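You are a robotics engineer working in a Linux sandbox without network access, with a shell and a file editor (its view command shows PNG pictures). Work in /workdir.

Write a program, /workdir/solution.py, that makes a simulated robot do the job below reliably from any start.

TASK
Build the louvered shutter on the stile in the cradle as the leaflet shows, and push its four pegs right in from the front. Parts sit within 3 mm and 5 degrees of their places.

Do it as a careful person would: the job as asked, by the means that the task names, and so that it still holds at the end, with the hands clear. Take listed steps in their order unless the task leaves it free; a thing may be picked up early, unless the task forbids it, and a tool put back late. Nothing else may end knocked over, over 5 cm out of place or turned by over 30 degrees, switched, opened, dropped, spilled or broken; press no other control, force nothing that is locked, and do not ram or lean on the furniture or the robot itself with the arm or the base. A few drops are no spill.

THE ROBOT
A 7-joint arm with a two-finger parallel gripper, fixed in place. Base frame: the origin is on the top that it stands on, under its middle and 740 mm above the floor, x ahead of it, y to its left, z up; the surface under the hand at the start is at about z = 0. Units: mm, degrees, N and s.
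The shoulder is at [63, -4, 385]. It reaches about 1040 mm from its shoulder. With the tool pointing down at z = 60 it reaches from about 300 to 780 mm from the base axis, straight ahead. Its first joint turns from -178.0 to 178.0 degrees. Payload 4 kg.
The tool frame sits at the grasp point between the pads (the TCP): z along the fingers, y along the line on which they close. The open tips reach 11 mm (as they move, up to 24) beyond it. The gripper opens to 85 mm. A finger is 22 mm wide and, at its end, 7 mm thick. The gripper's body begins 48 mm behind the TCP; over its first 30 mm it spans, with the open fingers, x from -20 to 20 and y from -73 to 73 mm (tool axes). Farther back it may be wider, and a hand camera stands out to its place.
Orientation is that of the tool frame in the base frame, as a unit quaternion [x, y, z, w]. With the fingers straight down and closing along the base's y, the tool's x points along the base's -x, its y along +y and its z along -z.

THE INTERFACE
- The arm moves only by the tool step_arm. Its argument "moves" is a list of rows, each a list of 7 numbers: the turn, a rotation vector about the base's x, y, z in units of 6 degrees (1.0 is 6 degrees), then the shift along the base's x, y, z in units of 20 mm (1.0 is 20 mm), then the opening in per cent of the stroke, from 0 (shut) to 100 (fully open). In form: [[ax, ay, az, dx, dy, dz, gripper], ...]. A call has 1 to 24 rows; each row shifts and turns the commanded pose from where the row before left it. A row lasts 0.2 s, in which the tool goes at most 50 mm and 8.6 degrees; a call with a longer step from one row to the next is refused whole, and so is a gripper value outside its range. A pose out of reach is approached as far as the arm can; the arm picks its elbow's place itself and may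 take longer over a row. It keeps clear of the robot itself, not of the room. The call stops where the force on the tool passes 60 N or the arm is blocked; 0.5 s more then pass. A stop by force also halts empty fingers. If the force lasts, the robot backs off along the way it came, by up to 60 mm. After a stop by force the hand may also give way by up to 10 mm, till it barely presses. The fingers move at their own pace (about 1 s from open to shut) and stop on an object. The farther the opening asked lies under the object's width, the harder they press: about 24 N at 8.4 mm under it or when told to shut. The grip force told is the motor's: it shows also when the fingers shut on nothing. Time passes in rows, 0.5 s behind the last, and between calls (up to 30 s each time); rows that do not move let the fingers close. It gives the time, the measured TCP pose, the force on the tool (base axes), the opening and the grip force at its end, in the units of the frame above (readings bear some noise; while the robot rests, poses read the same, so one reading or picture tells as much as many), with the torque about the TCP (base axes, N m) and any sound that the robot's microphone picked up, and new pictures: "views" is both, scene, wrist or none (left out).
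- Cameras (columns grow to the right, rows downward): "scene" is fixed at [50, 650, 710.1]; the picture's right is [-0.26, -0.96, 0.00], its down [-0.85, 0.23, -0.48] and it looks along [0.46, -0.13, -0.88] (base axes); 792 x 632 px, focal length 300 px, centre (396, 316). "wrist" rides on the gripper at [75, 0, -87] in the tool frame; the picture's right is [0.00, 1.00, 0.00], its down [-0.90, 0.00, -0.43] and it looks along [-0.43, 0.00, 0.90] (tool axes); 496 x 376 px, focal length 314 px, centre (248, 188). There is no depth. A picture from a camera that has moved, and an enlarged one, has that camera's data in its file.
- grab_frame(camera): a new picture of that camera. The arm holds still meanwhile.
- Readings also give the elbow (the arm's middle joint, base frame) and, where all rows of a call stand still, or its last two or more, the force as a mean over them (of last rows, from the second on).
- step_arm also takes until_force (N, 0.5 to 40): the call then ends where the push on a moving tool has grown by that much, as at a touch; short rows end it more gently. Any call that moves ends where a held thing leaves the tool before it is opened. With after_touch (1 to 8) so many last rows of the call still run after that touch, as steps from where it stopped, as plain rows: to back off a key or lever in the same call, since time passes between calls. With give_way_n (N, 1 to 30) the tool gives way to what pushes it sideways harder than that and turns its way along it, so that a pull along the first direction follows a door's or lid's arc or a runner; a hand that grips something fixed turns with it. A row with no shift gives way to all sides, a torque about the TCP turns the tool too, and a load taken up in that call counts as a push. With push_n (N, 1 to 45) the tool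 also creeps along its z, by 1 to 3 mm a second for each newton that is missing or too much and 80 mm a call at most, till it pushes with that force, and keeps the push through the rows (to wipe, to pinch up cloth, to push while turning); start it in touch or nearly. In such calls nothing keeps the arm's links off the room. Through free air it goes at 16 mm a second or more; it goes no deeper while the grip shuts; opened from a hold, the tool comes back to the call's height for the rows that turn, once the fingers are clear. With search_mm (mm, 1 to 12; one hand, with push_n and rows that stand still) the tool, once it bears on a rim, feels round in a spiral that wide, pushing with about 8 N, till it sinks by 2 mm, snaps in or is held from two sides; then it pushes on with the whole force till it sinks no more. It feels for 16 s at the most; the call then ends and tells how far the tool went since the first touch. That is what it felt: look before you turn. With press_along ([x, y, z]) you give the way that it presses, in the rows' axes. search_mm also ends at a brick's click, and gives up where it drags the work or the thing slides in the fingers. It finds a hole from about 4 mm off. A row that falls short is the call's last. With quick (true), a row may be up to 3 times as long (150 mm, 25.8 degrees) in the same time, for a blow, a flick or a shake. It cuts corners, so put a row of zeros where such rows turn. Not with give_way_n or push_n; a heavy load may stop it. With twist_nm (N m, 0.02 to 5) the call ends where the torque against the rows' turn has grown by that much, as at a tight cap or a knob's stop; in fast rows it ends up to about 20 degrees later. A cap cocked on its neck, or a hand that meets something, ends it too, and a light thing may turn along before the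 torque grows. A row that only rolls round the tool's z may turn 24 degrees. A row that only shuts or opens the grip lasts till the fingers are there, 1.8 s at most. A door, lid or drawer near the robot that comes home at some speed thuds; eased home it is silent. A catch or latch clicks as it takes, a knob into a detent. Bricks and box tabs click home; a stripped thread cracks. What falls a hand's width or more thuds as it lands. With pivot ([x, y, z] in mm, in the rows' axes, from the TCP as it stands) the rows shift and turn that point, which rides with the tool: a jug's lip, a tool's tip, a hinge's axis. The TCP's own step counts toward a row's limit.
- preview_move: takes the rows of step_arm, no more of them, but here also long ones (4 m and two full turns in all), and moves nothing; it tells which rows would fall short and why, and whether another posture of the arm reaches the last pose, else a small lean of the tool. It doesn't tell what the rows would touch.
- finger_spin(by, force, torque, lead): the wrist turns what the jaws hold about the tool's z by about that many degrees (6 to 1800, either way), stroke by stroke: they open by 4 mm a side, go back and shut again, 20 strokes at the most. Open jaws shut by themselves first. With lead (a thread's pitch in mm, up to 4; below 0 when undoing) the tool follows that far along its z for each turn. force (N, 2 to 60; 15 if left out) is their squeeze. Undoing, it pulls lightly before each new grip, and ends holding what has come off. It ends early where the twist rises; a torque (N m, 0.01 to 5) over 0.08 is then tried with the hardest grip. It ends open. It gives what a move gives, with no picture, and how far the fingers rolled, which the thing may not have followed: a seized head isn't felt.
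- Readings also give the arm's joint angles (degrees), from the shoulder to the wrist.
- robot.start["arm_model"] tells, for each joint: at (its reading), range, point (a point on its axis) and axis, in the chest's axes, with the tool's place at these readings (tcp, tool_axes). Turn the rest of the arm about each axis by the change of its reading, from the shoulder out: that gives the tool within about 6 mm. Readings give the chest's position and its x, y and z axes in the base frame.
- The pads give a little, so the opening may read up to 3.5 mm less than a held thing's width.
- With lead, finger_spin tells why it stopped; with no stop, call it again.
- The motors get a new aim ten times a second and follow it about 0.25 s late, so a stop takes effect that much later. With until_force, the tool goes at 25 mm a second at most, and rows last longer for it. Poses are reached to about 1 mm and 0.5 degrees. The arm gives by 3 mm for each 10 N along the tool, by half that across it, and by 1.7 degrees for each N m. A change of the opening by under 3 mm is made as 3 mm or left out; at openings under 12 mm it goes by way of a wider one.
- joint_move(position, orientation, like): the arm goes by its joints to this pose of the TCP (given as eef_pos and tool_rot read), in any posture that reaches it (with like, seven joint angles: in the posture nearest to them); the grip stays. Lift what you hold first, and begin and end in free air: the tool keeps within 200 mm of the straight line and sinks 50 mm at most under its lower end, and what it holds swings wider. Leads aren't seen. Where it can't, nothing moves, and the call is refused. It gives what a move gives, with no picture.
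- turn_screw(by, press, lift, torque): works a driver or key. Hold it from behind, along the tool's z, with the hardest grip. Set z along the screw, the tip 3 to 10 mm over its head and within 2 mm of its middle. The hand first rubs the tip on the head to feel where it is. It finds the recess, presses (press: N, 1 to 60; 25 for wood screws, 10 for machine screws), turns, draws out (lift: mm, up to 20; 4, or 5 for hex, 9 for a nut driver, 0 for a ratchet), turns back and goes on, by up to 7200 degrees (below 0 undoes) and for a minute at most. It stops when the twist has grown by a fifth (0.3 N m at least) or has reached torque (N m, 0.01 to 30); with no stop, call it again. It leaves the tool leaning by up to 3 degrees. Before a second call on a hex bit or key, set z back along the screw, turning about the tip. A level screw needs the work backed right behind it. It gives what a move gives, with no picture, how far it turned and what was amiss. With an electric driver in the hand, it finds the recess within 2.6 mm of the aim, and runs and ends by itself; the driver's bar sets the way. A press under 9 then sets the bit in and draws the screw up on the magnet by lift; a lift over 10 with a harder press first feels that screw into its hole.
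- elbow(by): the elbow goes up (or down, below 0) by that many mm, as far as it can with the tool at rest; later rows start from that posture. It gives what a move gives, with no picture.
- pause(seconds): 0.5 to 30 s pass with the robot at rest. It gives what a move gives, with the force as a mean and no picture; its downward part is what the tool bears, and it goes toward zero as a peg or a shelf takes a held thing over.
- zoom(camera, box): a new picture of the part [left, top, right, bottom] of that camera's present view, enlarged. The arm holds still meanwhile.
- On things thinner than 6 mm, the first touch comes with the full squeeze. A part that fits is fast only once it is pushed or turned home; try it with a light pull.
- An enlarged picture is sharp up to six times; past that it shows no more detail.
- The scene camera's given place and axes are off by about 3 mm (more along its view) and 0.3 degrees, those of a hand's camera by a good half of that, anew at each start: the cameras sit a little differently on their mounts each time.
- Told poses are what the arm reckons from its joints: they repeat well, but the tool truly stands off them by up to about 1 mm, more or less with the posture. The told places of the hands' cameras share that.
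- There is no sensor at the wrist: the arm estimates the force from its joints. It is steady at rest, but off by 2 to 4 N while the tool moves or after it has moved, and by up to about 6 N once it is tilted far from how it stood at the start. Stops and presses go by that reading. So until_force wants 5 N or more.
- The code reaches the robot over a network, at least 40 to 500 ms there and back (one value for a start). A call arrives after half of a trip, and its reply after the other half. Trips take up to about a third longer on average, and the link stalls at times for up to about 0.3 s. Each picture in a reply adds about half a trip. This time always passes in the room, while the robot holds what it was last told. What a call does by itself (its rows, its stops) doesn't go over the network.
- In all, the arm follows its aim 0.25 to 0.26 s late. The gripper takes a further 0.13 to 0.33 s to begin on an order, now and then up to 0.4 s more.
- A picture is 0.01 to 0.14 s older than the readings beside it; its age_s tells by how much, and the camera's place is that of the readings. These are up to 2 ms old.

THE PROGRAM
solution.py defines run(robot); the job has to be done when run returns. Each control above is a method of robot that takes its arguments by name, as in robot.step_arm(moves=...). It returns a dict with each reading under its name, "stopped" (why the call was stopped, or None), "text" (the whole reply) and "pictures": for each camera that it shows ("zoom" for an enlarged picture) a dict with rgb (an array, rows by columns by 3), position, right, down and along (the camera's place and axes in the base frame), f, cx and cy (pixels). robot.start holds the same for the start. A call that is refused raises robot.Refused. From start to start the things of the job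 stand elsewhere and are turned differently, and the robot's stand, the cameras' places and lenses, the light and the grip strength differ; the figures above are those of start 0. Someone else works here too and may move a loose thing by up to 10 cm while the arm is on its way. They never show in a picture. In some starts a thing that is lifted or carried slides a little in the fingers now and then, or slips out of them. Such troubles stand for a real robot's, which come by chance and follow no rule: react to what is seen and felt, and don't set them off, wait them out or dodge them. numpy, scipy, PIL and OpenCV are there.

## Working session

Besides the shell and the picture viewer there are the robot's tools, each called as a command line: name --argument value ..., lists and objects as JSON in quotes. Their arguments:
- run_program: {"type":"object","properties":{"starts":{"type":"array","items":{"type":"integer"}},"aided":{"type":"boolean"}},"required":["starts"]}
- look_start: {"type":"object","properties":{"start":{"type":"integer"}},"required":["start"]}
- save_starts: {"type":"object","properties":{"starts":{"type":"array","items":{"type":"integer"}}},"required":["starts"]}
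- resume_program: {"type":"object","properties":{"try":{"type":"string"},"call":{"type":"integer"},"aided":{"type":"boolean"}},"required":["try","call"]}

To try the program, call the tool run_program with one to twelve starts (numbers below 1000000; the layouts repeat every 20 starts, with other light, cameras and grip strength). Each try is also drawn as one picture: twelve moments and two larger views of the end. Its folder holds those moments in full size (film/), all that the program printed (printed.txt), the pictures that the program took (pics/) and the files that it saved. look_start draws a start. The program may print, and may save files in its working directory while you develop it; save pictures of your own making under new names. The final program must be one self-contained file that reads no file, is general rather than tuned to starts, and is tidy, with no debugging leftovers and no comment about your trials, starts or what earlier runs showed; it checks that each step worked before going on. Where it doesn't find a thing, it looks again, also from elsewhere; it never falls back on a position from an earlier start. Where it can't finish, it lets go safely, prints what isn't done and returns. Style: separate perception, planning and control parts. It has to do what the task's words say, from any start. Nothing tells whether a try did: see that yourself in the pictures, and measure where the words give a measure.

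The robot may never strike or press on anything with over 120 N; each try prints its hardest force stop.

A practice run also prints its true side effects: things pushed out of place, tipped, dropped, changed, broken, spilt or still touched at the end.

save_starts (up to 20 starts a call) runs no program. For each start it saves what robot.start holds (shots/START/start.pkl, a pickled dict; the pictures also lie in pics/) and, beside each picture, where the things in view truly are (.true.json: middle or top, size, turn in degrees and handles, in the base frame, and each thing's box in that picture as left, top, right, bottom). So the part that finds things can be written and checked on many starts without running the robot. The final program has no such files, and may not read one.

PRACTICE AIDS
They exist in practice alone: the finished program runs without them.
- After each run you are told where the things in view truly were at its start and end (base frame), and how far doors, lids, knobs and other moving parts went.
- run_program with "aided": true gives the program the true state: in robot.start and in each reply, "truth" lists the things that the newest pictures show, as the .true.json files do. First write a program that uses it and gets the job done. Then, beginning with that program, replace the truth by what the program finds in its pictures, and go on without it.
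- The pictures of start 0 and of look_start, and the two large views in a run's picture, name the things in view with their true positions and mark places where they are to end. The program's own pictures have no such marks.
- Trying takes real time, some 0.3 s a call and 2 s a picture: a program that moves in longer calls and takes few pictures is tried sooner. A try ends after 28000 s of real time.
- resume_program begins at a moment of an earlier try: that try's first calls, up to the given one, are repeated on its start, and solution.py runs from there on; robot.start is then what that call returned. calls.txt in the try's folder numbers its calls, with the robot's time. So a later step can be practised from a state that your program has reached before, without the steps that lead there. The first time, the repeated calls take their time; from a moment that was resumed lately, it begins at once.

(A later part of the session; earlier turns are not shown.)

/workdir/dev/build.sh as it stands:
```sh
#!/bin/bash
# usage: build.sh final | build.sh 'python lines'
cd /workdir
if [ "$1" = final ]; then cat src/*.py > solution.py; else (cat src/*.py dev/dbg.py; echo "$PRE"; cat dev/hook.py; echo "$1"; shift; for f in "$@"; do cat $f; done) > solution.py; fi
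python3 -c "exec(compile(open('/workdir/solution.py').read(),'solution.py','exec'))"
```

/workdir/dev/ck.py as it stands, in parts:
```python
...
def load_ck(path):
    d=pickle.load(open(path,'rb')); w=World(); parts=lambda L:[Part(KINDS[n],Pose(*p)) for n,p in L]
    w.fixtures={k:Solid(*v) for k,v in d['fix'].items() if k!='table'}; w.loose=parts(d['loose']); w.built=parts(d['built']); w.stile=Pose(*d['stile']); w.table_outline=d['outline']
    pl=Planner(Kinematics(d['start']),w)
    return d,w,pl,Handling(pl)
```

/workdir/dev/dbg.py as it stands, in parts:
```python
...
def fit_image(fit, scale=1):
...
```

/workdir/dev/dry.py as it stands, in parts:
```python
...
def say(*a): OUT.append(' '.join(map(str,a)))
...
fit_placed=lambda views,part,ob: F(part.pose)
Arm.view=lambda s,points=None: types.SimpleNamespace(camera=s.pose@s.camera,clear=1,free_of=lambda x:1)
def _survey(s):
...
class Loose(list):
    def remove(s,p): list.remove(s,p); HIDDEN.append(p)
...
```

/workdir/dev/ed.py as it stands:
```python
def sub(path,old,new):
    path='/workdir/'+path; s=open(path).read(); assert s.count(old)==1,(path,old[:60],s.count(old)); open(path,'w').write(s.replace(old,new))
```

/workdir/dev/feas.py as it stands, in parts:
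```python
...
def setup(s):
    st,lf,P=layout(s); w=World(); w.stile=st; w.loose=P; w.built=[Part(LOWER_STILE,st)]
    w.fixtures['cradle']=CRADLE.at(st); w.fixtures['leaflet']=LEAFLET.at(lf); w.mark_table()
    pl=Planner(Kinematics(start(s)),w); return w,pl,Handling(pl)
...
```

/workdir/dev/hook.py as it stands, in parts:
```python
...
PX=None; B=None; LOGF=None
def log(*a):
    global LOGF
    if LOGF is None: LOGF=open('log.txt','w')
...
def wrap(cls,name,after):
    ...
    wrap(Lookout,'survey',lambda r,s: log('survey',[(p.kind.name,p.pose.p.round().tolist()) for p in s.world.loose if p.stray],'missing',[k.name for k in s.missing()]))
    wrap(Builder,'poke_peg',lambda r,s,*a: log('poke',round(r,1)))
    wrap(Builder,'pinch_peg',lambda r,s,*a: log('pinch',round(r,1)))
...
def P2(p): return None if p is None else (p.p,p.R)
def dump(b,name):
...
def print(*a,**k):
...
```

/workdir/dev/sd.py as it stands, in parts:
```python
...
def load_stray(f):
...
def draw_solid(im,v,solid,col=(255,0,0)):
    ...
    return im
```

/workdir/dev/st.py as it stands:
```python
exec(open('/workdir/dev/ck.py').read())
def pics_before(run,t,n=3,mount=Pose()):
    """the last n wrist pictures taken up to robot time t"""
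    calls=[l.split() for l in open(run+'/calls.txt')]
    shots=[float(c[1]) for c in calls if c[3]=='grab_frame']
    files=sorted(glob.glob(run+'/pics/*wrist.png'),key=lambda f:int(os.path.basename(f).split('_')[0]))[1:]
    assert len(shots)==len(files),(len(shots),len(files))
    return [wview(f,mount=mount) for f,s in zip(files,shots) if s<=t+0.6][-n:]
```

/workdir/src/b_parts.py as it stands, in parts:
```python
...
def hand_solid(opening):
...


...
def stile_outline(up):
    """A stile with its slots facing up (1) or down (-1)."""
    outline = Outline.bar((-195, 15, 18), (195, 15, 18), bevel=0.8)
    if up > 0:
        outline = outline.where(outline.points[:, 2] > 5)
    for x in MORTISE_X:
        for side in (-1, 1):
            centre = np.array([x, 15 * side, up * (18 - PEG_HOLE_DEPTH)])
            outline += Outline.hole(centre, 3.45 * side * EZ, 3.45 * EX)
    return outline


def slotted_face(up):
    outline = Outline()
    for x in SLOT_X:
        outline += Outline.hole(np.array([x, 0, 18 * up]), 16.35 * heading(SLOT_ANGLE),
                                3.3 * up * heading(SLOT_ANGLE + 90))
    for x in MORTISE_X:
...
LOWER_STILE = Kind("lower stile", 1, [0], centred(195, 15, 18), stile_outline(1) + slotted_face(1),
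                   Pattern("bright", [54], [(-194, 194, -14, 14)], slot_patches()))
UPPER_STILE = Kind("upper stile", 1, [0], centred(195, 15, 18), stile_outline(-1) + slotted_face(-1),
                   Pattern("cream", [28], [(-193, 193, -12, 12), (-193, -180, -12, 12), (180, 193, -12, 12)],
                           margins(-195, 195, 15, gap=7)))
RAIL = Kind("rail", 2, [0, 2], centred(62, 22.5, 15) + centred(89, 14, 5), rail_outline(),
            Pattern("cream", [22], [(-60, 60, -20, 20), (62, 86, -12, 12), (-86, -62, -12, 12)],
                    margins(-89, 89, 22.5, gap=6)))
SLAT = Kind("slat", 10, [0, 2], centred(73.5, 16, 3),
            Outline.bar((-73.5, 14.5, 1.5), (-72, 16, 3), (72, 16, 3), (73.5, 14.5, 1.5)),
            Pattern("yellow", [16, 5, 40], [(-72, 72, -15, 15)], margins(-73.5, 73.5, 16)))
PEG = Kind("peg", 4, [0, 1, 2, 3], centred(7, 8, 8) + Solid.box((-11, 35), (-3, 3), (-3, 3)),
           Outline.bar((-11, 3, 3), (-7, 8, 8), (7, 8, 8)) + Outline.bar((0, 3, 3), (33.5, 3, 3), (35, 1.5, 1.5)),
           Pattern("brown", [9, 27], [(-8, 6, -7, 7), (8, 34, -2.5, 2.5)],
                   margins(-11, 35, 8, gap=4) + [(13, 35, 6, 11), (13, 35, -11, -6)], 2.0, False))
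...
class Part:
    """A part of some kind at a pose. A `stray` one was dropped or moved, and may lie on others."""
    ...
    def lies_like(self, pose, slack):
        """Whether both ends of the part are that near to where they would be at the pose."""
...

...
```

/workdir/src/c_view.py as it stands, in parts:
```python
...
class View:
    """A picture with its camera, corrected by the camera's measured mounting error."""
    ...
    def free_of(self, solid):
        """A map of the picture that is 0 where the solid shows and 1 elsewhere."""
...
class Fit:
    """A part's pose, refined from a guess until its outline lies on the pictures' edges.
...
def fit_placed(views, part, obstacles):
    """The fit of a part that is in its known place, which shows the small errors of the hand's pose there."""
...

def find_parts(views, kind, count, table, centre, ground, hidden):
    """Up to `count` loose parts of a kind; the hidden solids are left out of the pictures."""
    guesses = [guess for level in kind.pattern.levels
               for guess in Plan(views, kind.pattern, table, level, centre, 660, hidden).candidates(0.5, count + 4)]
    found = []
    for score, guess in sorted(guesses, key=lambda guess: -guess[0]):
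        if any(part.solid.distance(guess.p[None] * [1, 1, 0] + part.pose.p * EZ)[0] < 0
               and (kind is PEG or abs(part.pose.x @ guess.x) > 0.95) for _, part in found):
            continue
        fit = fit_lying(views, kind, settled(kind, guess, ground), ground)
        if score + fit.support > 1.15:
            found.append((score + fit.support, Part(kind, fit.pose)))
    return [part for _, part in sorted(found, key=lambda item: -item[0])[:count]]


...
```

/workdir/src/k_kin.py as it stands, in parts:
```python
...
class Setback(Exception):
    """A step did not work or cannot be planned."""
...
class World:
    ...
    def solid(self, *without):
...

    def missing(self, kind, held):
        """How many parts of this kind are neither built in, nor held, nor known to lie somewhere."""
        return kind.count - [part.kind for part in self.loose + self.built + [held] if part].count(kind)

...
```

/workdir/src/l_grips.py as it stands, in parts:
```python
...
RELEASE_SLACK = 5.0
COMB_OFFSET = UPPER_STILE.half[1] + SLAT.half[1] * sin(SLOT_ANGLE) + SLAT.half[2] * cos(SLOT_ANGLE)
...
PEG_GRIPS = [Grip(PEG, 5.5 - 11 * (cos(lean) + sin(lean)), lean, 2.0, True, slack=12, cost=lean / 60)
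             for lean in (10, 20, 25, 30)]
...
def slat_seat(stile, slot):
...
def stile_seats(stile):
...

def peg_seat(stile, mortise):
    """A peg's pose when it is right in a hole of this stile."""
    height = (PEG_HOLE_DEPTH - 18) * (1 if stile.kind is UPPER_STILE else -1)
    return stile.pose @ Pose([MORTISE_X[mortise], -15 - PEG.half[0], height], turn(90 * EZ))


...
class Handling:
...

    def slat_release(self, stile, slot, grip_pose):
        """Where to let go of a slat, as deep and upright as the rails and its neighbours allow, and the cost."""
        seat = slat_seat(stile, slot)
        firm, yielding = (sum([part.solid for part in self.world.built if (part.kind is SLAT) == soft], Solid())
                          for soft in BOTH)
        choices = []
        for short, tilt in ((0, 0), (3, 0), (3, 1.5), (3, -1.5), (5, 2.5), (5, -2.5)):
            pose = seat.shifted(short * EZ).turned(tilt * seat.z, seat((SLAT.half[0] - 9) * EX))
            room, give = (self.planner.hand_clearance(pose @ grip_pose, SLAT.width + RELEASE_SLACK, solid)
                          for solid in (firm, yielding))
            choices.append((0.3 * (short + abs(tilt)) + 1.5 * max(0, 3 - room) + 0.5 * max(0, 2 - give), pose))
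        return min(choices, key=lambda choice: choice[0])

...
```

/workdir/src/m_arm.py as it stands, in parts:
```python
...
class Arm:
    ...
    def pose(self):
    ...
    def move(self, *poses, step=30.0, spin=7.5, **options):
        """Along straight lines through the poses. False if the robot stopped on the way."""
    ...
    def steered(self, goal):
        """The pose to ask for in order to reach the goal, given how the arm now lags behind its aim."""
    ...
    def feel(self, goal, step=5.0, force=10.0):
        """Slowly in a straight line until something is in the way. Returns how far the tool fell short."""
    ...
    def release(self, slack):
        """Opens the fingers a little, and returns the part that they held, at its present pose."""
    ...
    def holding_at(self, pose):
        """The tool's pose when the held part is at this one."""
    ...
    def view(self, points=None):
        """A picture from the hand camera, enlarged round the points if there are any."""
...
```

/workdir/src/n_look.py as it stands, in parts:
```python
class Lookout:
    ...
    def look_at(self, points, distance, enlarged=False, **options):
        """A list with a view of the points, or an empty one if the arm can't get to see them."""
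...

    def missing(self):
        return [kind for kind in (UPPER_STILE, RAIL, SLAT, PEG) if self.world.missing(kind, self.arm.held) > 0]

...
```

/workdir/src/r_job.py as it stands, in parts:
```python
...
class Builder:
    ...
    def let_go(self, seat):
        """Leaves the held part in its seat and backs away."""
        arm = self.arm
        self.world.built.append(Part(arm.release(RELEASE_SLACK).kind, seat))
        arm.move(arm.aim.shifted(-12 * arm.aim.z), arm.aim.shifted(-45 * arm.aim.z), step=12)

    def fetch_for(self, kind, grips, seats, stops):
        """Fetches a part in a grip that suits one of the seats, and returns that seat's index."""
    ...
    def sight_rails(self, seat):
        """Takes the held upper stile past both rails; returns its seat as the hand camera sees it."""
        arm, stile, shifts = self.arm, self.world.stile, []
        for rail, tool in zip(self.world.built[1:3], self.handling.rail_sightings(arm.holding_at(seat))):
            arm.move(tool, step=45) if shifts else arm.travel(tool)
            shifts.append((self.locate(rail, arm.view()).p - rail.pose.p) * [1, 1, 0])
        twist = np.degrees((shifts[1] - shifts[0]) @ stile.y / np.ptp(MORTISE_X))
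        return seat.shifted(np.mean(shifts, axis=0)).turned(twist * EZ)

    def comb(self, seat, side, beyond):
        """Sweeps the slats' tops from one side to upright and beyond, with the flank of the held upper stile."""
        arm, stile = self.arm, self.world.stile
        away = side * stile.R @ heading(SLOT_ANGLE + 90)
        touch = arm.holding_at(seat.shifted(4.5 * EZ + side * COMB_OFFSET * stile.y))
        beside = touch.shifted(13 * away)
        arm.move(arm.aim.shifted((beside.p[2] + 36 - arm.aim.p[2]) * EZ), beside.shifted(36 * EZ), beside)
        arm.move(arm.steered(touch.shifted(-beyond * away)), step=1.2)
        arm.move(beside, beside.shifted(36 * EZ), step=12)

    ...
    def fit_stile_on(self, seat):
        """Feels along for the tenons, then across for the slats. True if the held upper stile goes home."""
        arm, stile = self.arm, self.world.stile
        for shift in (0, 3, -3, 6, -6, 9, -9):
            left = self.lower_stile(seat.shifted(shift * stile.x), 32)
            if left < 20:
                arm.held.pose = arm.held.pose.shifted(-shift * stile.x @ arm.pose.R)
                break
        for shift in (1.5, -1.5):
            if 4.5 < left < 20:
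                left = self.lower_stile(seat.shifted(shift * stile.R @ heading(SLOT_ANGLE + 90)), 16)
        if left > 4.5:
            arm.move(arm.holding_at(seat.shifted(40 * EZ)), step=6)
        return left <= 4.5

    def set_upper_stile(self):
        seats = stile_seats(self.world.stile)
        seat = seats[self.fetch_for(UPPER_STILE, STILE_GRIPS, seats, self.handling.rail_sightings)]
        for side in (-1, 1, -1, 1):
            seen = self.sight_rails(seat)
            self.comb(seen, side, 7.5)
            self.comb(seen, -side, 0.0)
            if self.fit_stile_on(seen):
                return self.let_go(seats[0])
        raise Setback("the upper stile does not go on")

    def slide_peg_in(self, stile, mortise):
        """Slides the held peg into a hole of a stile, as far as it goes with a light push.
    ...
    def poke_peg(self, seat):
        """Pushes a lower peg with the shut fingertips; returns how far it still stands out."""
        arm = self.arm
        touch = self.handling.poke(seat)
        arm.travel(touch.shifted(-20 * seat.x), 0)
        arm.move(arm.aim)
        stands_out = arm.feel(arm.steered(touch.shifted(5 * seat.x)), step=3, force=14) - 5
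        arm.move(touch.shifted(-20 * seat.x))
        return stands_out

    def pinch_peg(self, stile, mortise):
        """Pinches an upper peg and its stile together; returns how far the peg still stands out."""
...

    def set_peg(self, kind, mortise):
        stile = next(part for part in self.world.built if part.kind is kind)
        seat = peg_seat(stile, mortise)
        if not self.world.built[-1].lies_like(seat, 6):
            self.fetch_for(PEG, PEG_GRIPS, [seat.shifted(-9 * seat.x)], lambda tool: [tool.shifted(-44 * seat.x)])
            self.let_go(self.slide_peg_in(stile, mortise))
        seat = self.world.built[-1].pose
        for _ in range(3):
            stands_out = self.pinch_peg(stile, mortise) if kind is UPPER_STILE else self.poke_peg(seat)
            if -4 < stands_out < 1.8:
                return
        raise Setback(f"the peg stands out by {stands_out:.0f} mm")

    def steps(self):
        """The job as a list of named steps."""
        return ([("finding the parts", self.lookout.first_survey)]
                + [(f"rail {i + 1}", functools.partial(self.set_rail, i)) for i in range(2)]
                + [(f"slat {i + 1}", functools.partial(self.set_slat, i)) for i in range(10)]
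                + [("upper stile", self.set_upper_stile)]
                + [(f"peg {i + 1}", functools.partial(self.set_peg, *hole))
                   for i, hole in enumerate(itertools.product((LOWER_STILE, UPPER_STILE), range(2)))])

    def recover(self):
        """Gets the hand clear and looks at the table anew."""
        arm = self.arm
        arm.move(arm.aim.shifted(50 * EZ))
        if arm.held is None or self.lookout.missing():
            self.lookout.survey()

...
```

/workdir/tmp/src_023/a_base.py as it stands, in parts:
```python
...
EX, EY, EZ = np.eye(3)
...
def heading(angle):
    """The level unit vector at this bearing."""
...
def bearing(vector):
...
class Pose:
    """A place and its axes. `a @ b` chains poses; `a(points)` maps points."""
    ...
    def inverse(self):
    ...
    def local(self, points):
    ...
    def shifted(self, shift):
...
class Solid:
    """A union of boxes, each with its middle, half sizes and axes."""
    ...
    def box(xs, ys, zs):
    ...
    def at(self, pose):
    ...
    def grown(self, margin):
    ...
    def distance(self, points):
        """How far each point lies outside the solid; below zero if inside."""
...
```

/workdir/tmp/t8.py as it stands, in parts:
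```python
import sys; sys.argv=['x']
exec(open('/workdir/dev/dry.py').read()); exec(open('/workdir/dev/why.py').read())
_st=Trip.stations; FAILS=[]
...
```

resume_program --try "027_start27" --call 372

```text
start 27: the program ran to its end; ended at 867 s after 82 calls; force stops 0; side effects: shutter stile1 is still touched; picture: runs/028_start27/film.png
truly, at the start (base frame, mm): upper shutter stile middle [141.0, -212.0, 18.0], turned 159.0 degrees; tenoned shutter rail middle [272.0, 545.0, 15.0], turned 84.0 degrees; tenoned shutter rail middle [301.0, 649.0, 15.0], turned 85.0 degrees; louver slat middle [308.0, -90.0, 15.0], turned 93.0 degrees; louver slat middle [335.0, -30.0, 15.0], turned 84.0 degrees; louver slat middle [318.0, 30.0, 15.0], turned 90.0 degrees; louver slat middle [311.0, 100.0, 15.0], turned 90.0 degrees; louver slat middle [327.0, 153.0, 15.0], turned 88.0 degrees; louver slat middle [335.0, 219.0, 15.0], turned 90.0 degrees; louver slat middle [316.0, 269.0, 15.0], turned 91.0 degrees; louver slat middle [304.0, 322.0, 15.0], turned 86.0 degrees; louver slat middle [307.0, 387.0, 15.0], turned 94.0 degrees; louver slat middle [320.0, 462.0, 15.0], turned 83.0 degrees; square walnut peg middle [153.0, 473.0, 8.0], turned 103.0 degrees; square walnut peg middle [141.0, 539.0, 8.0], turned 87.0 degrees; square walnut peg middle [144.0, 607.0, 8.0], turned -40.0 degrees
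truly, at the end (base frame, mm): upper shutter stile middle [165.0, 231.0, 223.0], turned -90.0 degrees; tenoned shutter rail middle [165.0, 38.0, 116.0], turned -90.0 degrees; tenoned shutter rail middle [165.0, 382.0, 116.0], turned 90.0 degrees; louver slat middle [162.0, 135.0, 116.0], turned -55.0 degrees; louver slat middle [162.0, 106.0, 116.0], turned 125.0 degrees; louver slat middle [162.0, 164.0, 116.0], turned 125.0 degrees; louver slat middle [162.0, 193.0, 116.0], turned -55.0 degrees; louver slat middle [165.0, 80.0, 116.0], turned -55.0 degrees; louver slat middle [162.0, 222.0, 116.0], turned 125.0 degrees; louver slat middle [161.0, 251.0, 116.0], turned -55.0 degrees; louver slat middle [161.0, 280.0, 116.0], turned 125.0 degrees; louver slat middle [161.0, 309.0, 116.0], turned 125.0 degrees; louver slat middle [165.0, 340.0, 116.0], turned -55.0 degrees; square walnut peg middle [141.0, 539.0, 8.0], turned 87.0 degrees; square walnut peg middle [144.0, 607.0, 8.0], turned -40.0 degrees; square walnut peg middle [161.0, 725.0, 8.0], turned 88.0 degrees
calls 456 time 866.8
```

```bash
cd /workdir; grep -v "jm \|REFUSED" runs/028_start27/log.txt | sed 's/stopped in row \([0-9]*\).*F/r\1 F/' | cut -c1-130 | tail -22; cat > tmp/t9.py <<'E'
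exec(open('/workdir/dev/sd.py').read())
run=sys.argv[1]; d,w,pl,h=load_ck(sys.argv[2]); ims=[]
for f in sorted(glob.glob(run+'/peek_*.pkl')):
    V=[]
    for rgb,cam,fl,c,clear in pickle.load(open(f,'rb')):
        cam=Pose(*cam); v=View(dict(rgb=rgb,position=cam.p,along=cam.z,down=cam.y,f=fl,cx=c[0],cy=c[1])); v.clear=clear.astype(np.float32); V.append(v)
    v=V[1]; im=v.rgb.astype(np.uint8).copy()
    for i in range(10): draw_solid(im,v,Solid.box((-72,-72),(-16,16),(-3,3)).at(slat_seat(w.stile,i)),(0,0,255))
    ims.append(cv2.resize(im[:,:250],None,fx=1.3,fy=1.3))
Image.fromarray(np.hstack(ims)).save('tmp/m.png')
E
python3 tmp/t9.py runs/028_start27 runs/027_start27/ck_upperstile.pkl
```

```text
[385 762] fit lying upper stile [-0.11 -0.46  0.  ] rv [0.   0.   0.08] sup 0.91 end 0.95 n 402
[386 764] feel 0.2 err [0.2 0.9 0.1] F [ 2.1 -2.3  2.7] T [0.25, -0.19, -0.01]
[387 766] opening 0 -> 30.0 grip 19.2
[391 775] fit held upper stile [-0.07  0.49 -0.31] rv [-0.29 -0.1   0.01] sup 1.00 end 1.00 n 120
[391 775] fit built rail [ 0.09  0.48 -0.46] rv [ 0.  0. -0.] sup 0.96 end 0.94 n 72
[393 778] fit held upper stile [-0.06 -0.11  0.41] rv [ 0.01 -0.05  0.03] sup 0.99 end 1.00 n 119
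[393 778] fit built rail [-0.    0.44  0.05] rv [ 0.02 -0.   -0.  ] sup 0.92 end 0.92 n 85
[423 820] STOP r7 F [6.7, 0.6, 0.9]
[424 821] STOP r3 F [4.2, -0.6, 0.3]
[424 821] feel 23.1 err [ 2.6  1.3 24.7] F [ 4.2 -0.6  0.3] T [0.19, -0.26, 0.4]
[424 821] lower_stile 21.1
[424 821] fit on 21.144389627610224
[455 866] STOP r9 F [1.0, -0.5, 1.3]
[456 867] STOP r3 F [2.4, 0.3, -0.3]
[456 867] feel 16.7 err [ 1.9  1.3 16.1] F [ 2.4  0.3 -0.3] T [0.02, 0.11, -0.34]
[456 867] lower_stile 14.7
[456 867] fit on 14.671244254683273
[456 867] PRINT calls 456 time 866.8
```

View /workdir/tmp/m.png

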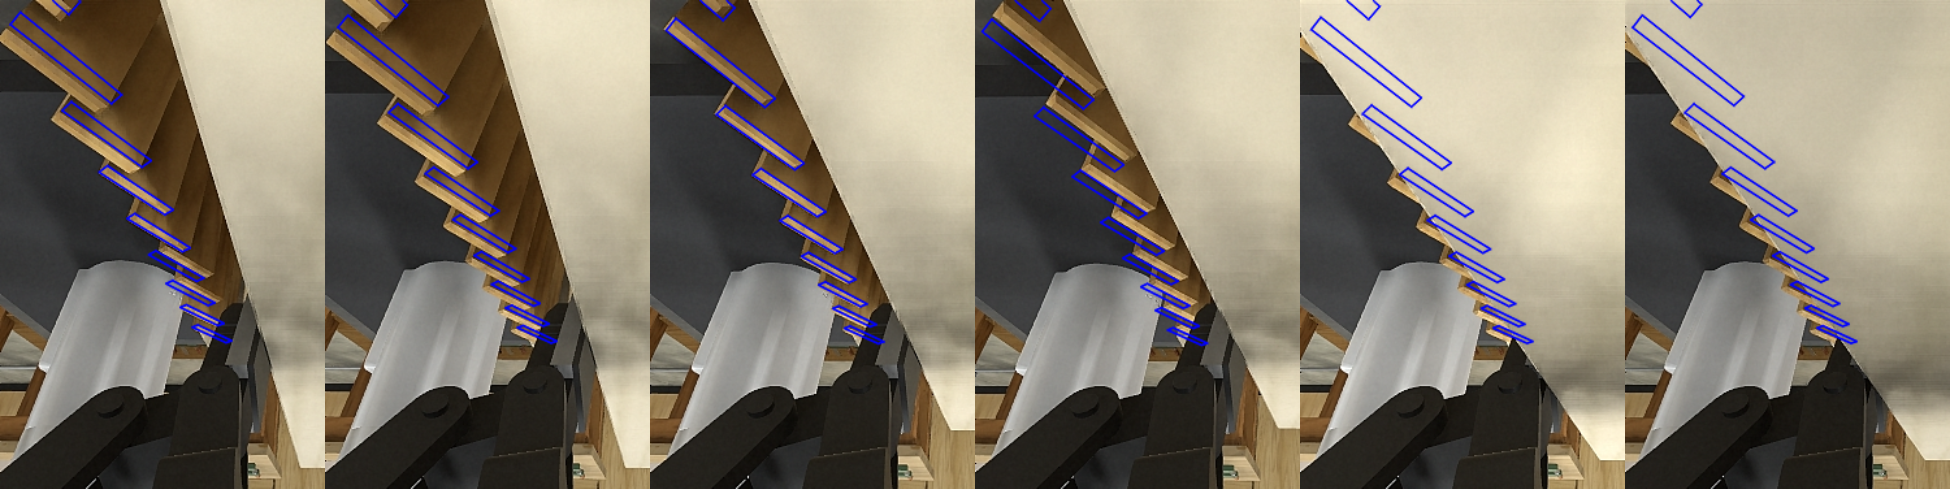

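```bash
cd /workdir; cat > tmp/t1.py <<'E'
__name__='x'; exec(open('/workdir/dev/feas.py').read())
for s in range(20):
    w,pl,h=setup(s); st=w.stile; seat=stile_seats(st)[0]; out=[]
    for sh in (0,40):
        P=seat.shifted(COMB_OFFSET*st.y+13*st.R@heading(125)+sh*st.x)
        out.append(round(np.linalg.norm((P(UPPER_STILE.skin)-pl.kinematics.shoulder)[:,:2],axis=1).min()-46))
    print(s,st.p[:2].round(),round(bearing(st.x)),out,round(w.fixtures['leaflet'].distance(P(UPPER_STILE.skin)).min()),end=' | ')
E
OMP_NUM_THREADS=1 python3 tmp/t1.py; echo; sed -n '/===== upper stile/,/check/p' runs/027_start21/log.txt | grep -v "jm \|REFUSED\|STOP" | cut -c1-120
```

```text
0 [263. 210.] 90 [105, 112] 136 | 1 [335.  32.] 45 [74, 85] 154 | 2 [315. 260.] 90 [165, 179] 187 | 3 [442.  -4.] 45 [184, 199] 180 | 4 [315. 260.] 90 [164, 179] 158 | 5 [335.  31.] 45 [76, 86] 211 | 6 [407. -39.] 45 [175, 182] 160 | 7 [164. 210.] 90 [7, 24] 97 | 8 [405. -38.] 45 [173, 180] 170 | 9 [314. 260.] 90 [163, 177] 211 | 10 [265. 261.] 90 [118, 136] 194 | 11 [315. 259.] 90 [165, 179] 96 | 12 [315. 361.] 90 [212, 238] 194 | 13 [315. 260.] 90 [165, 179] 182 | 14 [406.  32.] 45 [136, 153] 153 | 15 [216. 261.] 90 [73, 97] 127 | 16 [314. 259.] 90 [163, 178] 105 | 17 [336. -39.] 45 [124, 124] 134 | 18 [406. -38.] 45 [174, 180] 209 | 19 [372.  -3.] 45 [125, 133] 162 | 
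[433 943] ===== upper stile
[442 960] fit lying upper stile [0.24 0.12 0.  ] rv [0.   0.   0.02] sup 0.96 end 1.00 n 405
[443 963] feel -0.2 err [-0.2 -0.1 -0.5] F [ 0.4 -0.8  0.9] T [0.27, 0.05, 0.12]
[444 965] opening 0 -> 29.9 grip 22.7
[448 973] fit held upper stile [-0.05  1.31 -1.16] rv [-0.55 -0.17  0.02] sup 0.99 end 1.00 n 118
[448 973] fit built rail [ 0.18  1.27 -0.54] rv [-0.03  0.    0.  ] sup 0.89 end 0.86 n 65
[450 976] fit held upper stile [-0.01 -0.79 -0.54] rv [0.47 0.15 0.06] sup 0.99 end 1.00 n 118
[450 976] fit built rail [0.02 1.47 0.43] rv [0.03 0.   0.  ] sup 0.91 end 0.96 n 74
[460 998] feel 27.8 err [ 1.3  0.5 28.2] F [ 0.9 -0.9  1.6] T [0.49, -0.03, -0.03]
[460 998] lower_stile 25.8
[464 1003] feel 27.7 err [ 1.1 -0.6 28. ] F [ 0.  -1.5  0.4] T [0.37, 0.04, -0.07]
[464 1003] lower_stile 25.7
[468 1009] feel 1.2 err [ 0.3 -0.7  1.3] F [ 2.2 -0.2  0. ] T [0.31, -0.11, -0.06]
[468 1009] lower_stile -0.8
[469 1011] opening 35.0 -> 34.7 grip 0.1
[470 1013] check
```

```bash
cd /workdir; python3 - <<'E'
exec(open('dev/ed.py').read())
sub('src/l_grips.py','''    def slat_release(self, stile, slot, grip_pose):''','''    def comb_slide(self):
        """The shift along the shutter that keeps the upper stile's end off the robot while it combs from behind."""
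        stile = self.world.stile
        points = stile(UPPER_STILE.skin + 45 * EY) - self.kinematics.shoulder
        return max((shift * stile.x for shift in (0, 20, -20, 42, -42)),
                   key=lambda shift: min(100, np.linalg.norm((points + shift)[:, :2], axis=1).min()))

    def slat_release(self, stile, slot, grip_pose):''')
sub('src/r_job.py','''        touch = arm.holding_at(seat.shifted(4.5 * EZ + side * COMB_OFFSET * stile.y))
''','''        touch = arm.holding_at(seat.shifted(4.5 * EZ + side * COMB_OFFSET * stile.y + self.handling.comb_slide()))
''')
sub('src/r_job.py','''        """Feels along for the tenons, then across for the slats. True if the held upper stile goes home."""''',
'''        """Feels along for the tenons, then across for the slats; returns how far the held stile stays above its seat."""''')
sub('src/r_job.py','''        return left <= 4.5

''','''        return left

''')
sub('src/r_job.py','''        for side in (-1, 1, -1, 1):
            seen = self.sight_rails(seat)
            self.comb(seen, side, 7.5)
            self.comb(seen, -side, 0.0)
            if self.fit_stile_on(seen):
                return self.let_go(seats[0])
        raise Setback("the upper stile does not go on")
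''','''        for side in (-1, 1):
            seen = self.sight_rails(seat)
            self.comb(seen, side, 7.5)
            self.comb(seen, -side, 0.0)
            left = self.fit_stile_on(seen)
            if left <= 4.5:
                return self.let_go(seats[0])
            if left > 20:
                break
        raise Setback("the upper stile does not go on")
''')
sub('src/c_view.py','''def find_parts(views''','''def is_in_place(views, part, obstacles):
    """Whether a part that was built in shows where it belongs, give or take some lean."""
    return Fit(views, part.kind, part.pose, (1, 1.5, 3, 0.5, 2, 0.7), (6.0, 3.0, 1.5, 0.8), obstacles).support > 0.4


def peg_gap(views, peg, stile, obstacles):
    """How far a peg stands out from its seat in a stile; infinite if it isn't seen there."""
    seen = fit_placed(views, stile, obstacles + peg.solid)
    seat = seen.pose @ stile.pose.inverse() @ peg.pose if seen.support > 0.5 else peg.pose
    fits = [Fit(views, PEG, seat.shifted(-gap * seat.x), (3, 0.7, 0.5, 2, 2, 2), (3.0, 1.5, 0.8), obstacles + stile.solid)
            for gap in (0, 3, 6, 10, 14)]
    fit = max(fits, key=lambda fit: fit.count * fit.support)
    return -seat.local(fit.pose.p)[0] if fit.support > 0.5 else np.inf


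def find_parts(views''')
E
cat > tmp/t10.py <<'E'
exec(open('/workdir/dev/sd.py').read())
import re
pos=[];neg=[]
for run in sorted(glob.glob('runs/027_start*')):
    L=open(run+'/log.txt').read().split('\n'); d,w,pl,h=load_ck(run+'/ck_end.pkl'); built=list(w.built); k=1
    for i,l in enumerate(L):
        if l.endswith(' check'):
            t=float(re.match(r'\[\d+ (\d+)\]',L[i+1])[1]); v=pics_before(run,t,1,Pose(*d['mount']))[0]
            part=built[k]; k+=1; w.built=built[:k]
            v.clear=v.free_of(hand_solid(part.kind.width+5).at(v.told@CAM.inverse()).grown(1.5))
            f=lambda p,o:Fit([v],p.kind,p.pose,(1, 1.5, 3, 0.5, 2, 0.7), (6.0, 3.0, 1.5, 0.8),o)
            a=f(part,w.solid(part)); pos.append((round(a.support,2),a.count,part.kind.name[0]))
            if part.kind is SLAT and k<13: a=f(built[k],w.solid()); neg.append((round(a.support,2),a.count))
print(sorted(pos)[:12]); print(sorted(neg)[::-1][:14])
E
OMP_NUM_THREADS=1 python3 tmp/t10.py
```

```text
[(0.0, 0, 's'), (0.0, 0, 's'), (0.0, 0, 's'), (0.0, 0, 's'), (0.0, 0, 's'), (0.0, 0, 's'), (0.86, 125, 'r'), (0.87, 169, 'r'), (0.87, 169, 'r'), (0.87, 169, 'r'), (0.88, 126, 'r'), (0.88, 127, 'r')]
[(0.69, 42), (0.69, 42), (0.58, 36), (0.56, 34), (0.52, 32), (0.49, 47), (0.49, 40), (0.48, 40), (0.47, 38), (0.45, 39), (0.43, 36), (0.42, 40), (0.41, 36), (0.41, 36)]
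```

```bash
cd /workdir; sed -i 's/a=f(part,w.solid(part)); pos.append((round(a.support,2),a.count,part.kind.name\[0\]))/a=f(part,w.solid(part)); pos.append((round(a.support,2),a.count,part.kind.name[0])); a.support<0.5 and (print(run,k-3,L[i+1][:30],L[i+1][-26:],[(len(m.expected.points),len(m.found)) for m in a.matches]),bad.append(draw_solid(v.rgb.astype(np.uint8).copy(),v,part.solid)))/; s/^pos=\[\];/bad=[];pos=[];/' tmp/t10.py; echo "Image.fromarray(np.hstack(bad[:3])).save('tmp/m.png')" >> tmp/t10.py; OMP_NUM_THREADS=1 python3 tmp/t10.py | head -7
```

```text
runs/027_start21 4 [216 486] fit built slat [-1.1   ] sup 1.00 end 1.00 n 99 [(0, 0)]
runs/027_start25 2 [118 266] fit built slat [ 0.7 0.] sup 0.94 end 1.00 n 96 [(0, 0)]
runs/027_start25 8 [303 634] fit built slat [ 0.1 0.] sup 0.71 end 0.29 n 73 [(0, 0)]
runs/027_start25 9 [339 704] fit built slat [-1.3 0.] sup 0.99 end 1.00 n 98 [(0, 0)]
runs/027_start26 8 [314 648] fit built slat [-1.6 0.] sup 0.67 end 0.26 n 69 [(0, 0)]
runs/027_start37 5 [203 440] fit built slat [ 1.6 0.] sup 0.95 end 0.96 n 94 [(0, 0)]
[(0.0, 0, 's'), (0.0, 0, 's'), (0.0, 0, 's'), (0.0, 0, 's'), (0.0, 0, 's'), (0.0, 0, 's'), (0.86, 125, 'r'), (0.87, 169, 'r'), (0.87, 169, 'r'), (0.87, 169, 'r'), (0.88, 126, 'r'), (0.88, 127, 'r')]
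```

View /workdir/tmp/m.png

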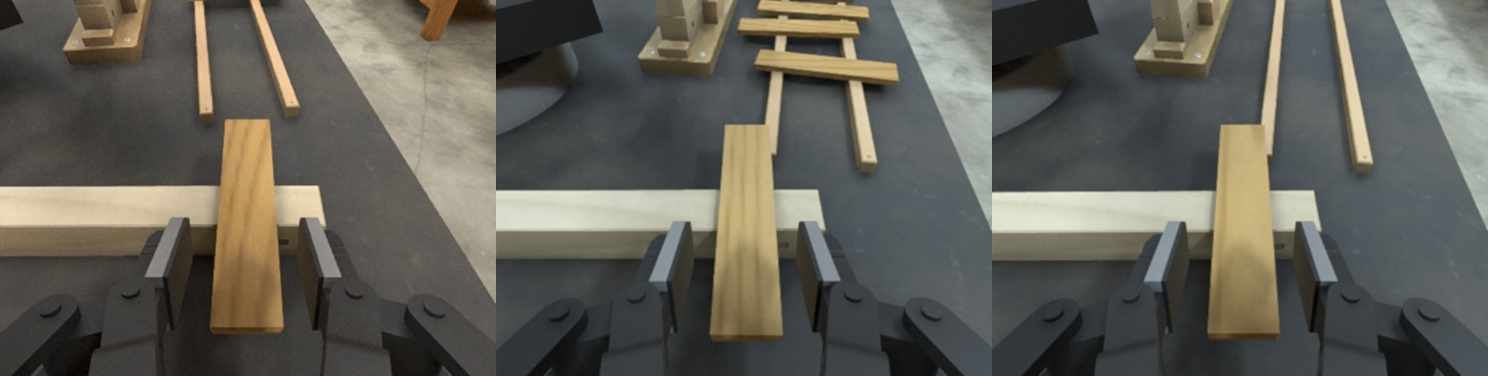

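```bash
cd /workdir; python3 - <<'E'
exec(open('dev/ed.py').read())
sub('src/c_view.py','''    return Fit(views, part.kind, part.pose, (1, 1.5, 3, 0.5, 2, 0.7), (6.0, 3.0, 1.5, 0.8), obstacles).support > 0.4
''','''    return Fit(views, part.kind, part.pose, (1, 1.5, 3, 0.5, 2, 0.7), (6.0, 3.0, 1.5, 0.8), obstacles).support > 0.5
''')
sub('src/n_look.py','''    def missing(self):''','''    def confirms(self, part):
        """Whether a part that was just built in is seen in its place, from here or else from above."""
        others = self.world.solid(part)
        return (is_in_place([self.arm.view()], part, others)
                or is_in_place(self.look_at(part.pose(part.kind.skin), 300), part, others))

    def measure_peg(self, stile, mortise):
        """How far the peg in a hole of this stile is seen to stand out."""
        peg = self.world.peg_in(stile, mortise)
        if peg is None:
            return np.inf
        points = peg.pose([[x, y, 20] for x in (-22, 0, 40) for y in (-20, 20)])
        return peg_gap(self.look_at(points, 240, enlarged=True), peg, stile, self.world.solid(peg, stile))

    def missing(self):''')
sub('src/k_kin.py','''    def missing(self, kind, held):''','''    def peg_in(self, stile, mortise):
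        """The peg that was put in this hole, or None."""
        seat = peg_seat(stile, mortise)
        return next((part for part in self.built if part.kind is PEG and part.lies_like(seat, 6)), None)

    def missing(self, kind, held):''')
sub('src/r_job.py','''        """Leaves the held part in its seat and backs away."""
        arm = self.arm
        self.world.built.append(Part(arm.release(RELEASE_SLACK).kind, seat))
        arm.move(arm.aim.shifted(-12 * arm.aim.z), arm.aim.shifted(-45 * arm.aim.z), step=12)
''','''        """Leaves the held part in its seat, backs away, and looks whether it has stayed there."""
        arm = self.arm
        part = Part(arm.release(RELEASE_SLACK).kind, seat)
        self.world.built.append(part)
        arm.move(arm.aim.shifted(-12 * arm.aim.z), arm.aim.shifted(-45 * arm.aim.z), step=12)
        if part.kind is not PEG and not self.lookout.confirms(part):
            self.world.built.remove(part)
            raise Setback(f"the {part.kind.name} did not stay in its place")
''')
sub('src/r_job.py','''        stands_out = arm.feel(arm.steered(touch.shifted(5 * seat.x)), step=3, force=14) - 5
''','''        stands_out = arm.feel(arm.steered(touch.shifted(8 * seat.x)), step=3, force=14) - 8
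''')
sub('src/r_job.py','''    def set_peg(self, kind, mortise):
        stile = next(part for part in self.world.built if part.kind is kind)
        seat = peg_seat(stile, mortise)
        if not self.world.built[-1].lies_like(seat, 6):
            self.fetch_for(PEG, PEG_GRIPS, [seat.shifted(-9 * seat.x)], lambda tool: [tool.shifted(-44 * seat.x)])
            self.let_go(self.slide_peg_in(stile, mortise))
        seat = self.world.built[-1].pose
        for _ in range(3):
            stands_out = self.pinch_peg(stile, mortise) if kind is UPPER_STILE else self.poke_peg(seat)
            if -4 < stands_out < 1.8:
                return
        raise Setback(f"the peg stands out by {stands_out:.0f} mm")
''','''    def set_peg(self, kind, mortise):
        """Puts a peg in a hole of the lower or the upper stile, unless there is one, and pushes it right in."""
        world, stile = self.world, self.world.built_of(kind)[0]
        if world.peg_in(stile, mortise) is None:
            seat = peg_seat(stile, mortise)
            self.fetch_for(PEG, PEG_GRIPS, [seat.shifted(-9 * seat.x)], lambda tool: [tool.shifted(-44 * seat.x)])
            self.let_go(self.slide_peg_in(stile, mortise))
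        peg = world.peg_in(stile, mortise)
        for _ in range(3):
            stands_out = self.pinch_peg(stile, mortise) if kind is UPPER_STILE else self.poke_peg(peg.pose)
            if stands_out < -7:
                world.built.remove(peg)
                raise Setback("the peg is not in its hole")
            if stands_out < 1.8:
                return
        raise Setback(f"the peg stands out by {stands_out:.0f} mm")

    def secure_pegs(self):
        """Looks at all pegs, since work on one can shake another loose, and pushes in any that stands out."""
        for _ in range(3):
            holes = [(kind, mortise) for kind, mortise in PEG_HOLES
                     if self.lookout.measure_peg(self.world.built_of(kind)[0], mortise) > 1.5]
            if not holes:
                return
            for hole in holes:
                self.set_peg(*hole)
        raise Setback("a peg still seems to stand out")
''')
sub('src/r_job.py','''                + [(f"peg {i + 1}", functools.partial(self.set_peg, *hole))
                   for i, hole in enumerate(itertools.product((LOWER_STILE, UPPER_STILE), range(2)))])''','''                + [(f"peg {i + 1}", functools.partial(self.set_peg, *hole)) for i, hole in enumerate(PEG_HOLES)]
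                + [("checking the pegs", self.secure_pegs)])''')
sub('src/r_job.py','zip(self.world.built[1:3], self','zip(self.world.built_of(RAIL), self')
sub('src/k_kin.py','''    def peg_in(self, stile, mortise):''','''    def built_of(self, kind):
        return [part for part in self.built if part.kind is kind]

    def peg_in(self, stile, mortise):''')
sub('src/k_kin.py','''        return next((part for part in self.built if part.kind is PEG and part.lies_like(seat, 6)), None)''',
'''        return next((peg for peg in self.built_of(PEG) if np.linalg.norm(peg.pose.p - seat.p) < 50), None)''')
sub('src/l_grips.py','''def peg_seat(stile, mortise):''','''PEG_HOLES = list(itertools.product((LOWER_STILE, UPPER_STILE), range(2)))


def peg_seat(stile, mortise):''')
sub('src/c_view.py','''def peg_gap(views, peg, stile, obstacles):
    """How far a peg stands out from its seat in a stile; infinite if it isn't seen there."""
    seen = fit_placed(views, stile, obstacles + peg.solid)
    seat = seen.pose @ stile.pose.inverse() @ peg.pose if seen.support > 0.5 else peg.pose
    fits = [Fit(views, PEG, seat.shifted(-gap * seat.x), (3, 0.7, 0.5, 2, 2, 2), (3.0, 1.5, 0.8), obstacles + stile.solid)
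''','''def peg_gap(views, seat, stile, obstacles):
    """How far a peg stands out from its seat in a stile; infinite if it isn't seen there."""
    seen = fit_placed(views, stile, obstacles + PEG.solid.at(seat))
    seat = seen.pose @ stile.pose.inverse() @ seat if seen.support > 0.5 else seat
    fits = [Fit(views, PEG, seat.shifted(-gap * seat.x), (3, 1, 0.5, 2, 2, 2), (3.0, 1.5, 0.8), obstacles + stile.solid)
''')
sub('src/n_look.py','''        peg = self.world.peg_in(stile, mortise)
        if peg is None:
            return np.inf
        points = peg.pose([[x, y, 20] for x in (-22, 0, 40) for y in (-20, 20)])
        return peg_gap(self.look_at(points, 240, enlarged=True), peg, stile, self.world.solid(peg, stile))
''','''        seat, others = peg_seat(stile, mortise), self.world.solid(self.world.peg_in(stile, mortise), stile)
        points = seat([[x, y, 9] for x in (-25, -8, 6) for y in (-9, 9)] + [[40, y, 20] for y in (-30, 30)])
        return peg_gap(self.look_at(points, 240, enlarged=True), seat, stile, others)
''')
sub('dev/hook.py',"    wrap(Builder,'poke_peg'","""    wrap(Lookout,'measure_peg',lambda r,s,*a: log('gap',round(r,1)))
    wrap(None,'is_in_place',lambda r,*a: r or log('NOT IN PLACE'))
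    _pg=peg_gap
    def peg_gap(views,seat,stile,ob):
        S=lambda x:(x.centres,x.halves,x.axes)
        pickle.dump(dict(views=[(v.rgb.astype(np.uint8),P2(v.camera),v.f,v.centre,v.clear.astype(np.uint8)) for v in views],kind=stile.kind.name,table=P2(seat),spot=P2(stile.pose),known=S(ob),ground=S(ob)),open('gap%d.pkl'%PX.n,'wb'))
        return _pg(views,seat,stile,ob)
    wrap(Builder,'poke_peg'""")
sub('dev/dry.py',"Arm.view=lambda","is_in_place=lambda *a: True\npeg_gap=lambda views,*a: 0 if views else say('  ! no peg view') or 0\nArm.view=lambda")
E
grep -n "def __init__" -A3 src/c_view.py | grep -n "Fit" ; dev/build.sh "RESUME=('/workdir/runs/027_start25/ck_end.pkl','checking the pegs')"; tail -4 runs/027_start25/calls.txt; grep -c REFUSED runs/027_start25/log.txt
```

```text
543 1111.8 s step_arm
544 1112.9 s step_arm
545 1115.7 s joint_move
546 1115.8 s grab_frame
2
```

resume_program --try "027_start25" --call 544

```text
start 25: the program ran to its end; ended at 1170 s after 34 calls; force stops 0; side effects: none; picture: runs/029_start25/film.png
truly, at the start (base frame, mm): upper shutter stile middle [-1.0, -242.0, 18.0], turned 142.0 degrees; tenoned shutter rail middle [660.0, 146.0, 15.0], turned 41.0 degrees; tenoned shutter rail middle [745.0, 235.0, 15.0], turned 13.0 degrees; louver slat middle [216.0, -334.0, 13.0], turned 59.0 degrees; louver slat middle [237.0, -254.0, 15.0], turned 45.0 degrees; louver slat middle [306.0, -228.0, 15.0], turned 39.0 degrees; louver slat middle [347.0, -144.0, 15.0], turned 47.0 degrees; louver slat middle [399.0, -118.0, 15.0], turned 42.0 degrees; louver slat middle [429.0, -68.0, 15.0], turned 45.0 degrees; louver slat middle [474.0, -31.0, 15.0], turned 44.0 degrees; louver slat middle [538.0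, -14.0, 15.0], turned 44.0 degrees; louver slat middle [578.0, 49.0, 15.0], turned 51.0 degrees; louver slat middle [614.0, 93.0, 15.0], turned 44.0 degrees; square walnut peg middle [401.0, 242.0, 8.0], turned 69.0 degrees; square walnut peg middle [425.0, 282.0, 8.0], turned 38.0 degrees; square walnut peg middle [521.0, 220.0, 8.0], turned 67.0 degrees
truly, at the end (base frame, mm): upper shutter stile middle [336.0, 32.0, 196.0], turned -135.0 degrees; tenoned shutter rail middle [214.0, -90.0, 116.0], turned 45.0 degrees; tenoned shutter rail middle [458.0, 153.0, 116.0], turned -135.0 degrees; louver slat middle [244.0, -61.0, 116.0], turned -100.0 degrees; louver slat middle [264.0, -40.0, 116.0], turned -100.0 degrees; louver slat middle [285.0, -20.0, 116.0], turned -100.0 degrees; louver slat middle [305.0, 1.0, 116.0], turned -100.0 degrees; louver slat middle [326.0, 21.0, 116.0], turned -100.0 degrees; louver slat middle [346.0, 42.0, 116.0], turned -100.0 degrees; louver slat middle [387.0, 83.0, 116.0], turned 80.0 degrees; louver slat middle [367.0, 62.0, 116.0], turned -100.0 degrees; louver slat middle [428.0, 124.0, 116.0], turned -100.0 degrees; louver slat middle [408.0, 103.0, 116.0], turned 80.0 degrees; square walnut peg middle [465.0, 146.0, 195.0], turned 45.0 degrees; square walnut peg middle [221.0, -97.0, 195.0], turned 45.0 degrees; square walnut peg middle [221.0, -98.0, 37.0], turned 44.0 degrees
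calls 580 time 1169.7
```

```bash
cd /workdir; grep -v "jm \|REFUSED\|STOP\|feel\|opening" runs/029_start25/log.txt | cut -c1-130; cat > dev/gapv.py <<'E'
exec(open('/workdir/dev/sd.py').read())
ims=[]
for f in sys.argv[1:]:
    V,kind,seat,sp,ob,_=load_stray(f); seat=Pose(*seat); stile=Part(kind,Pose(*sp))
    FF=[]; _i=Fit.__init__
    def ii(s,*a,**k): _i(s,*a,**k); FF.append(s)
    Fit.__init__=ii; g=peg_gap(V,seat,stile,ob); Fit.__init__=_i
    best=max(FF[1:],key=lambda f:f.count*f.support); print(f,'gap %.1f'%g,'stile %.2f %d peg %.2f %d'%(FF[0].support,FF[0].count,best.support,best.count))
    a=fit_image(FF[0]); V[0].rgb=a.astype(np.float32); ims.append(fit_image(best))
while len(ims)%4: ims.append(ims[0]*0)
Image.fromarray(np.vstack([np.hstack(ims[i:i+4]) for i in range(0,len(ims),4)])).save('tmp/m.png')
E
python3 dev/gapv.py $(ls runs/029_start25/gap*.pkl | head -4)
```

```text
[546 1114] ===== checking the pegs
[550 1120] fit built lower stile [-0.62 -0.97  0.33] rv [ 0.    0.   -0.01] sup 0.97 end 1.00 n 30
[550 1120] gap 0.9
[552 1123] fit built lower stile [0.78 0.11 0.29] rv [ 0.   -0.   -0.01] sup 0.67 end 0.52 n 24
[552 1123] gap 1.3
[557 1131] fit built upper stile [ 0.23 -0.51  0.14] rv [0.   0.   0.18] sup 0.94 end 1.00 n 68
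[557 1131] gap 7.4
[559 1134] fit built upper stile [ 0.78  0.39 -2.09] rv [0.   0.   0.07] sup 0.99 end 0.97 n 68
[559 1134] gap 1.0
[565 1148] pinch -0.3
[569 1153] fit built lower stile [-0.61 -0.51  0.22] rv [ 0.    0.   -0.02] sup 0.94 end 1.00 n 29
[569 1153] gap 0.9
[571 1157] fit built lower stile [ 0.73 -0.18  0.58] rv [ 0. -0. -0.] sup 0.67 end 0.57 n 24
[571 1157] gap 1.3
[576 1164] fit built upper stile [ 0.03 -0.18 -0.16] rv [ 0.    0.   -0.04] sup 0.99 end 1.00 n 71
[576 1164] gap 0.2
[578 1167] fit built upper stile [ 1.16  0.53 -2.52] rv [ 0.    0.   -0.03] sup 0.93 end 0.86 n 64
[578 1167] gap 1.2
[580 1170] PRINT calls 580 time 1169.7
runs/029_start25/gap550.pkl gap 0.9 stile 0.97 30 peg 0.71 44
runs/029_start25/gap552.pkl gap 1.3 stile 0.67 24 peg 0.76 47
runs/029_start25/gap557.pkl gap 7.4 stile 0.94 68 peg 0.82 59
runs/029_start25/gap559.pkl gap 1.0 stile 0.99 68 peg 0.86 38
```

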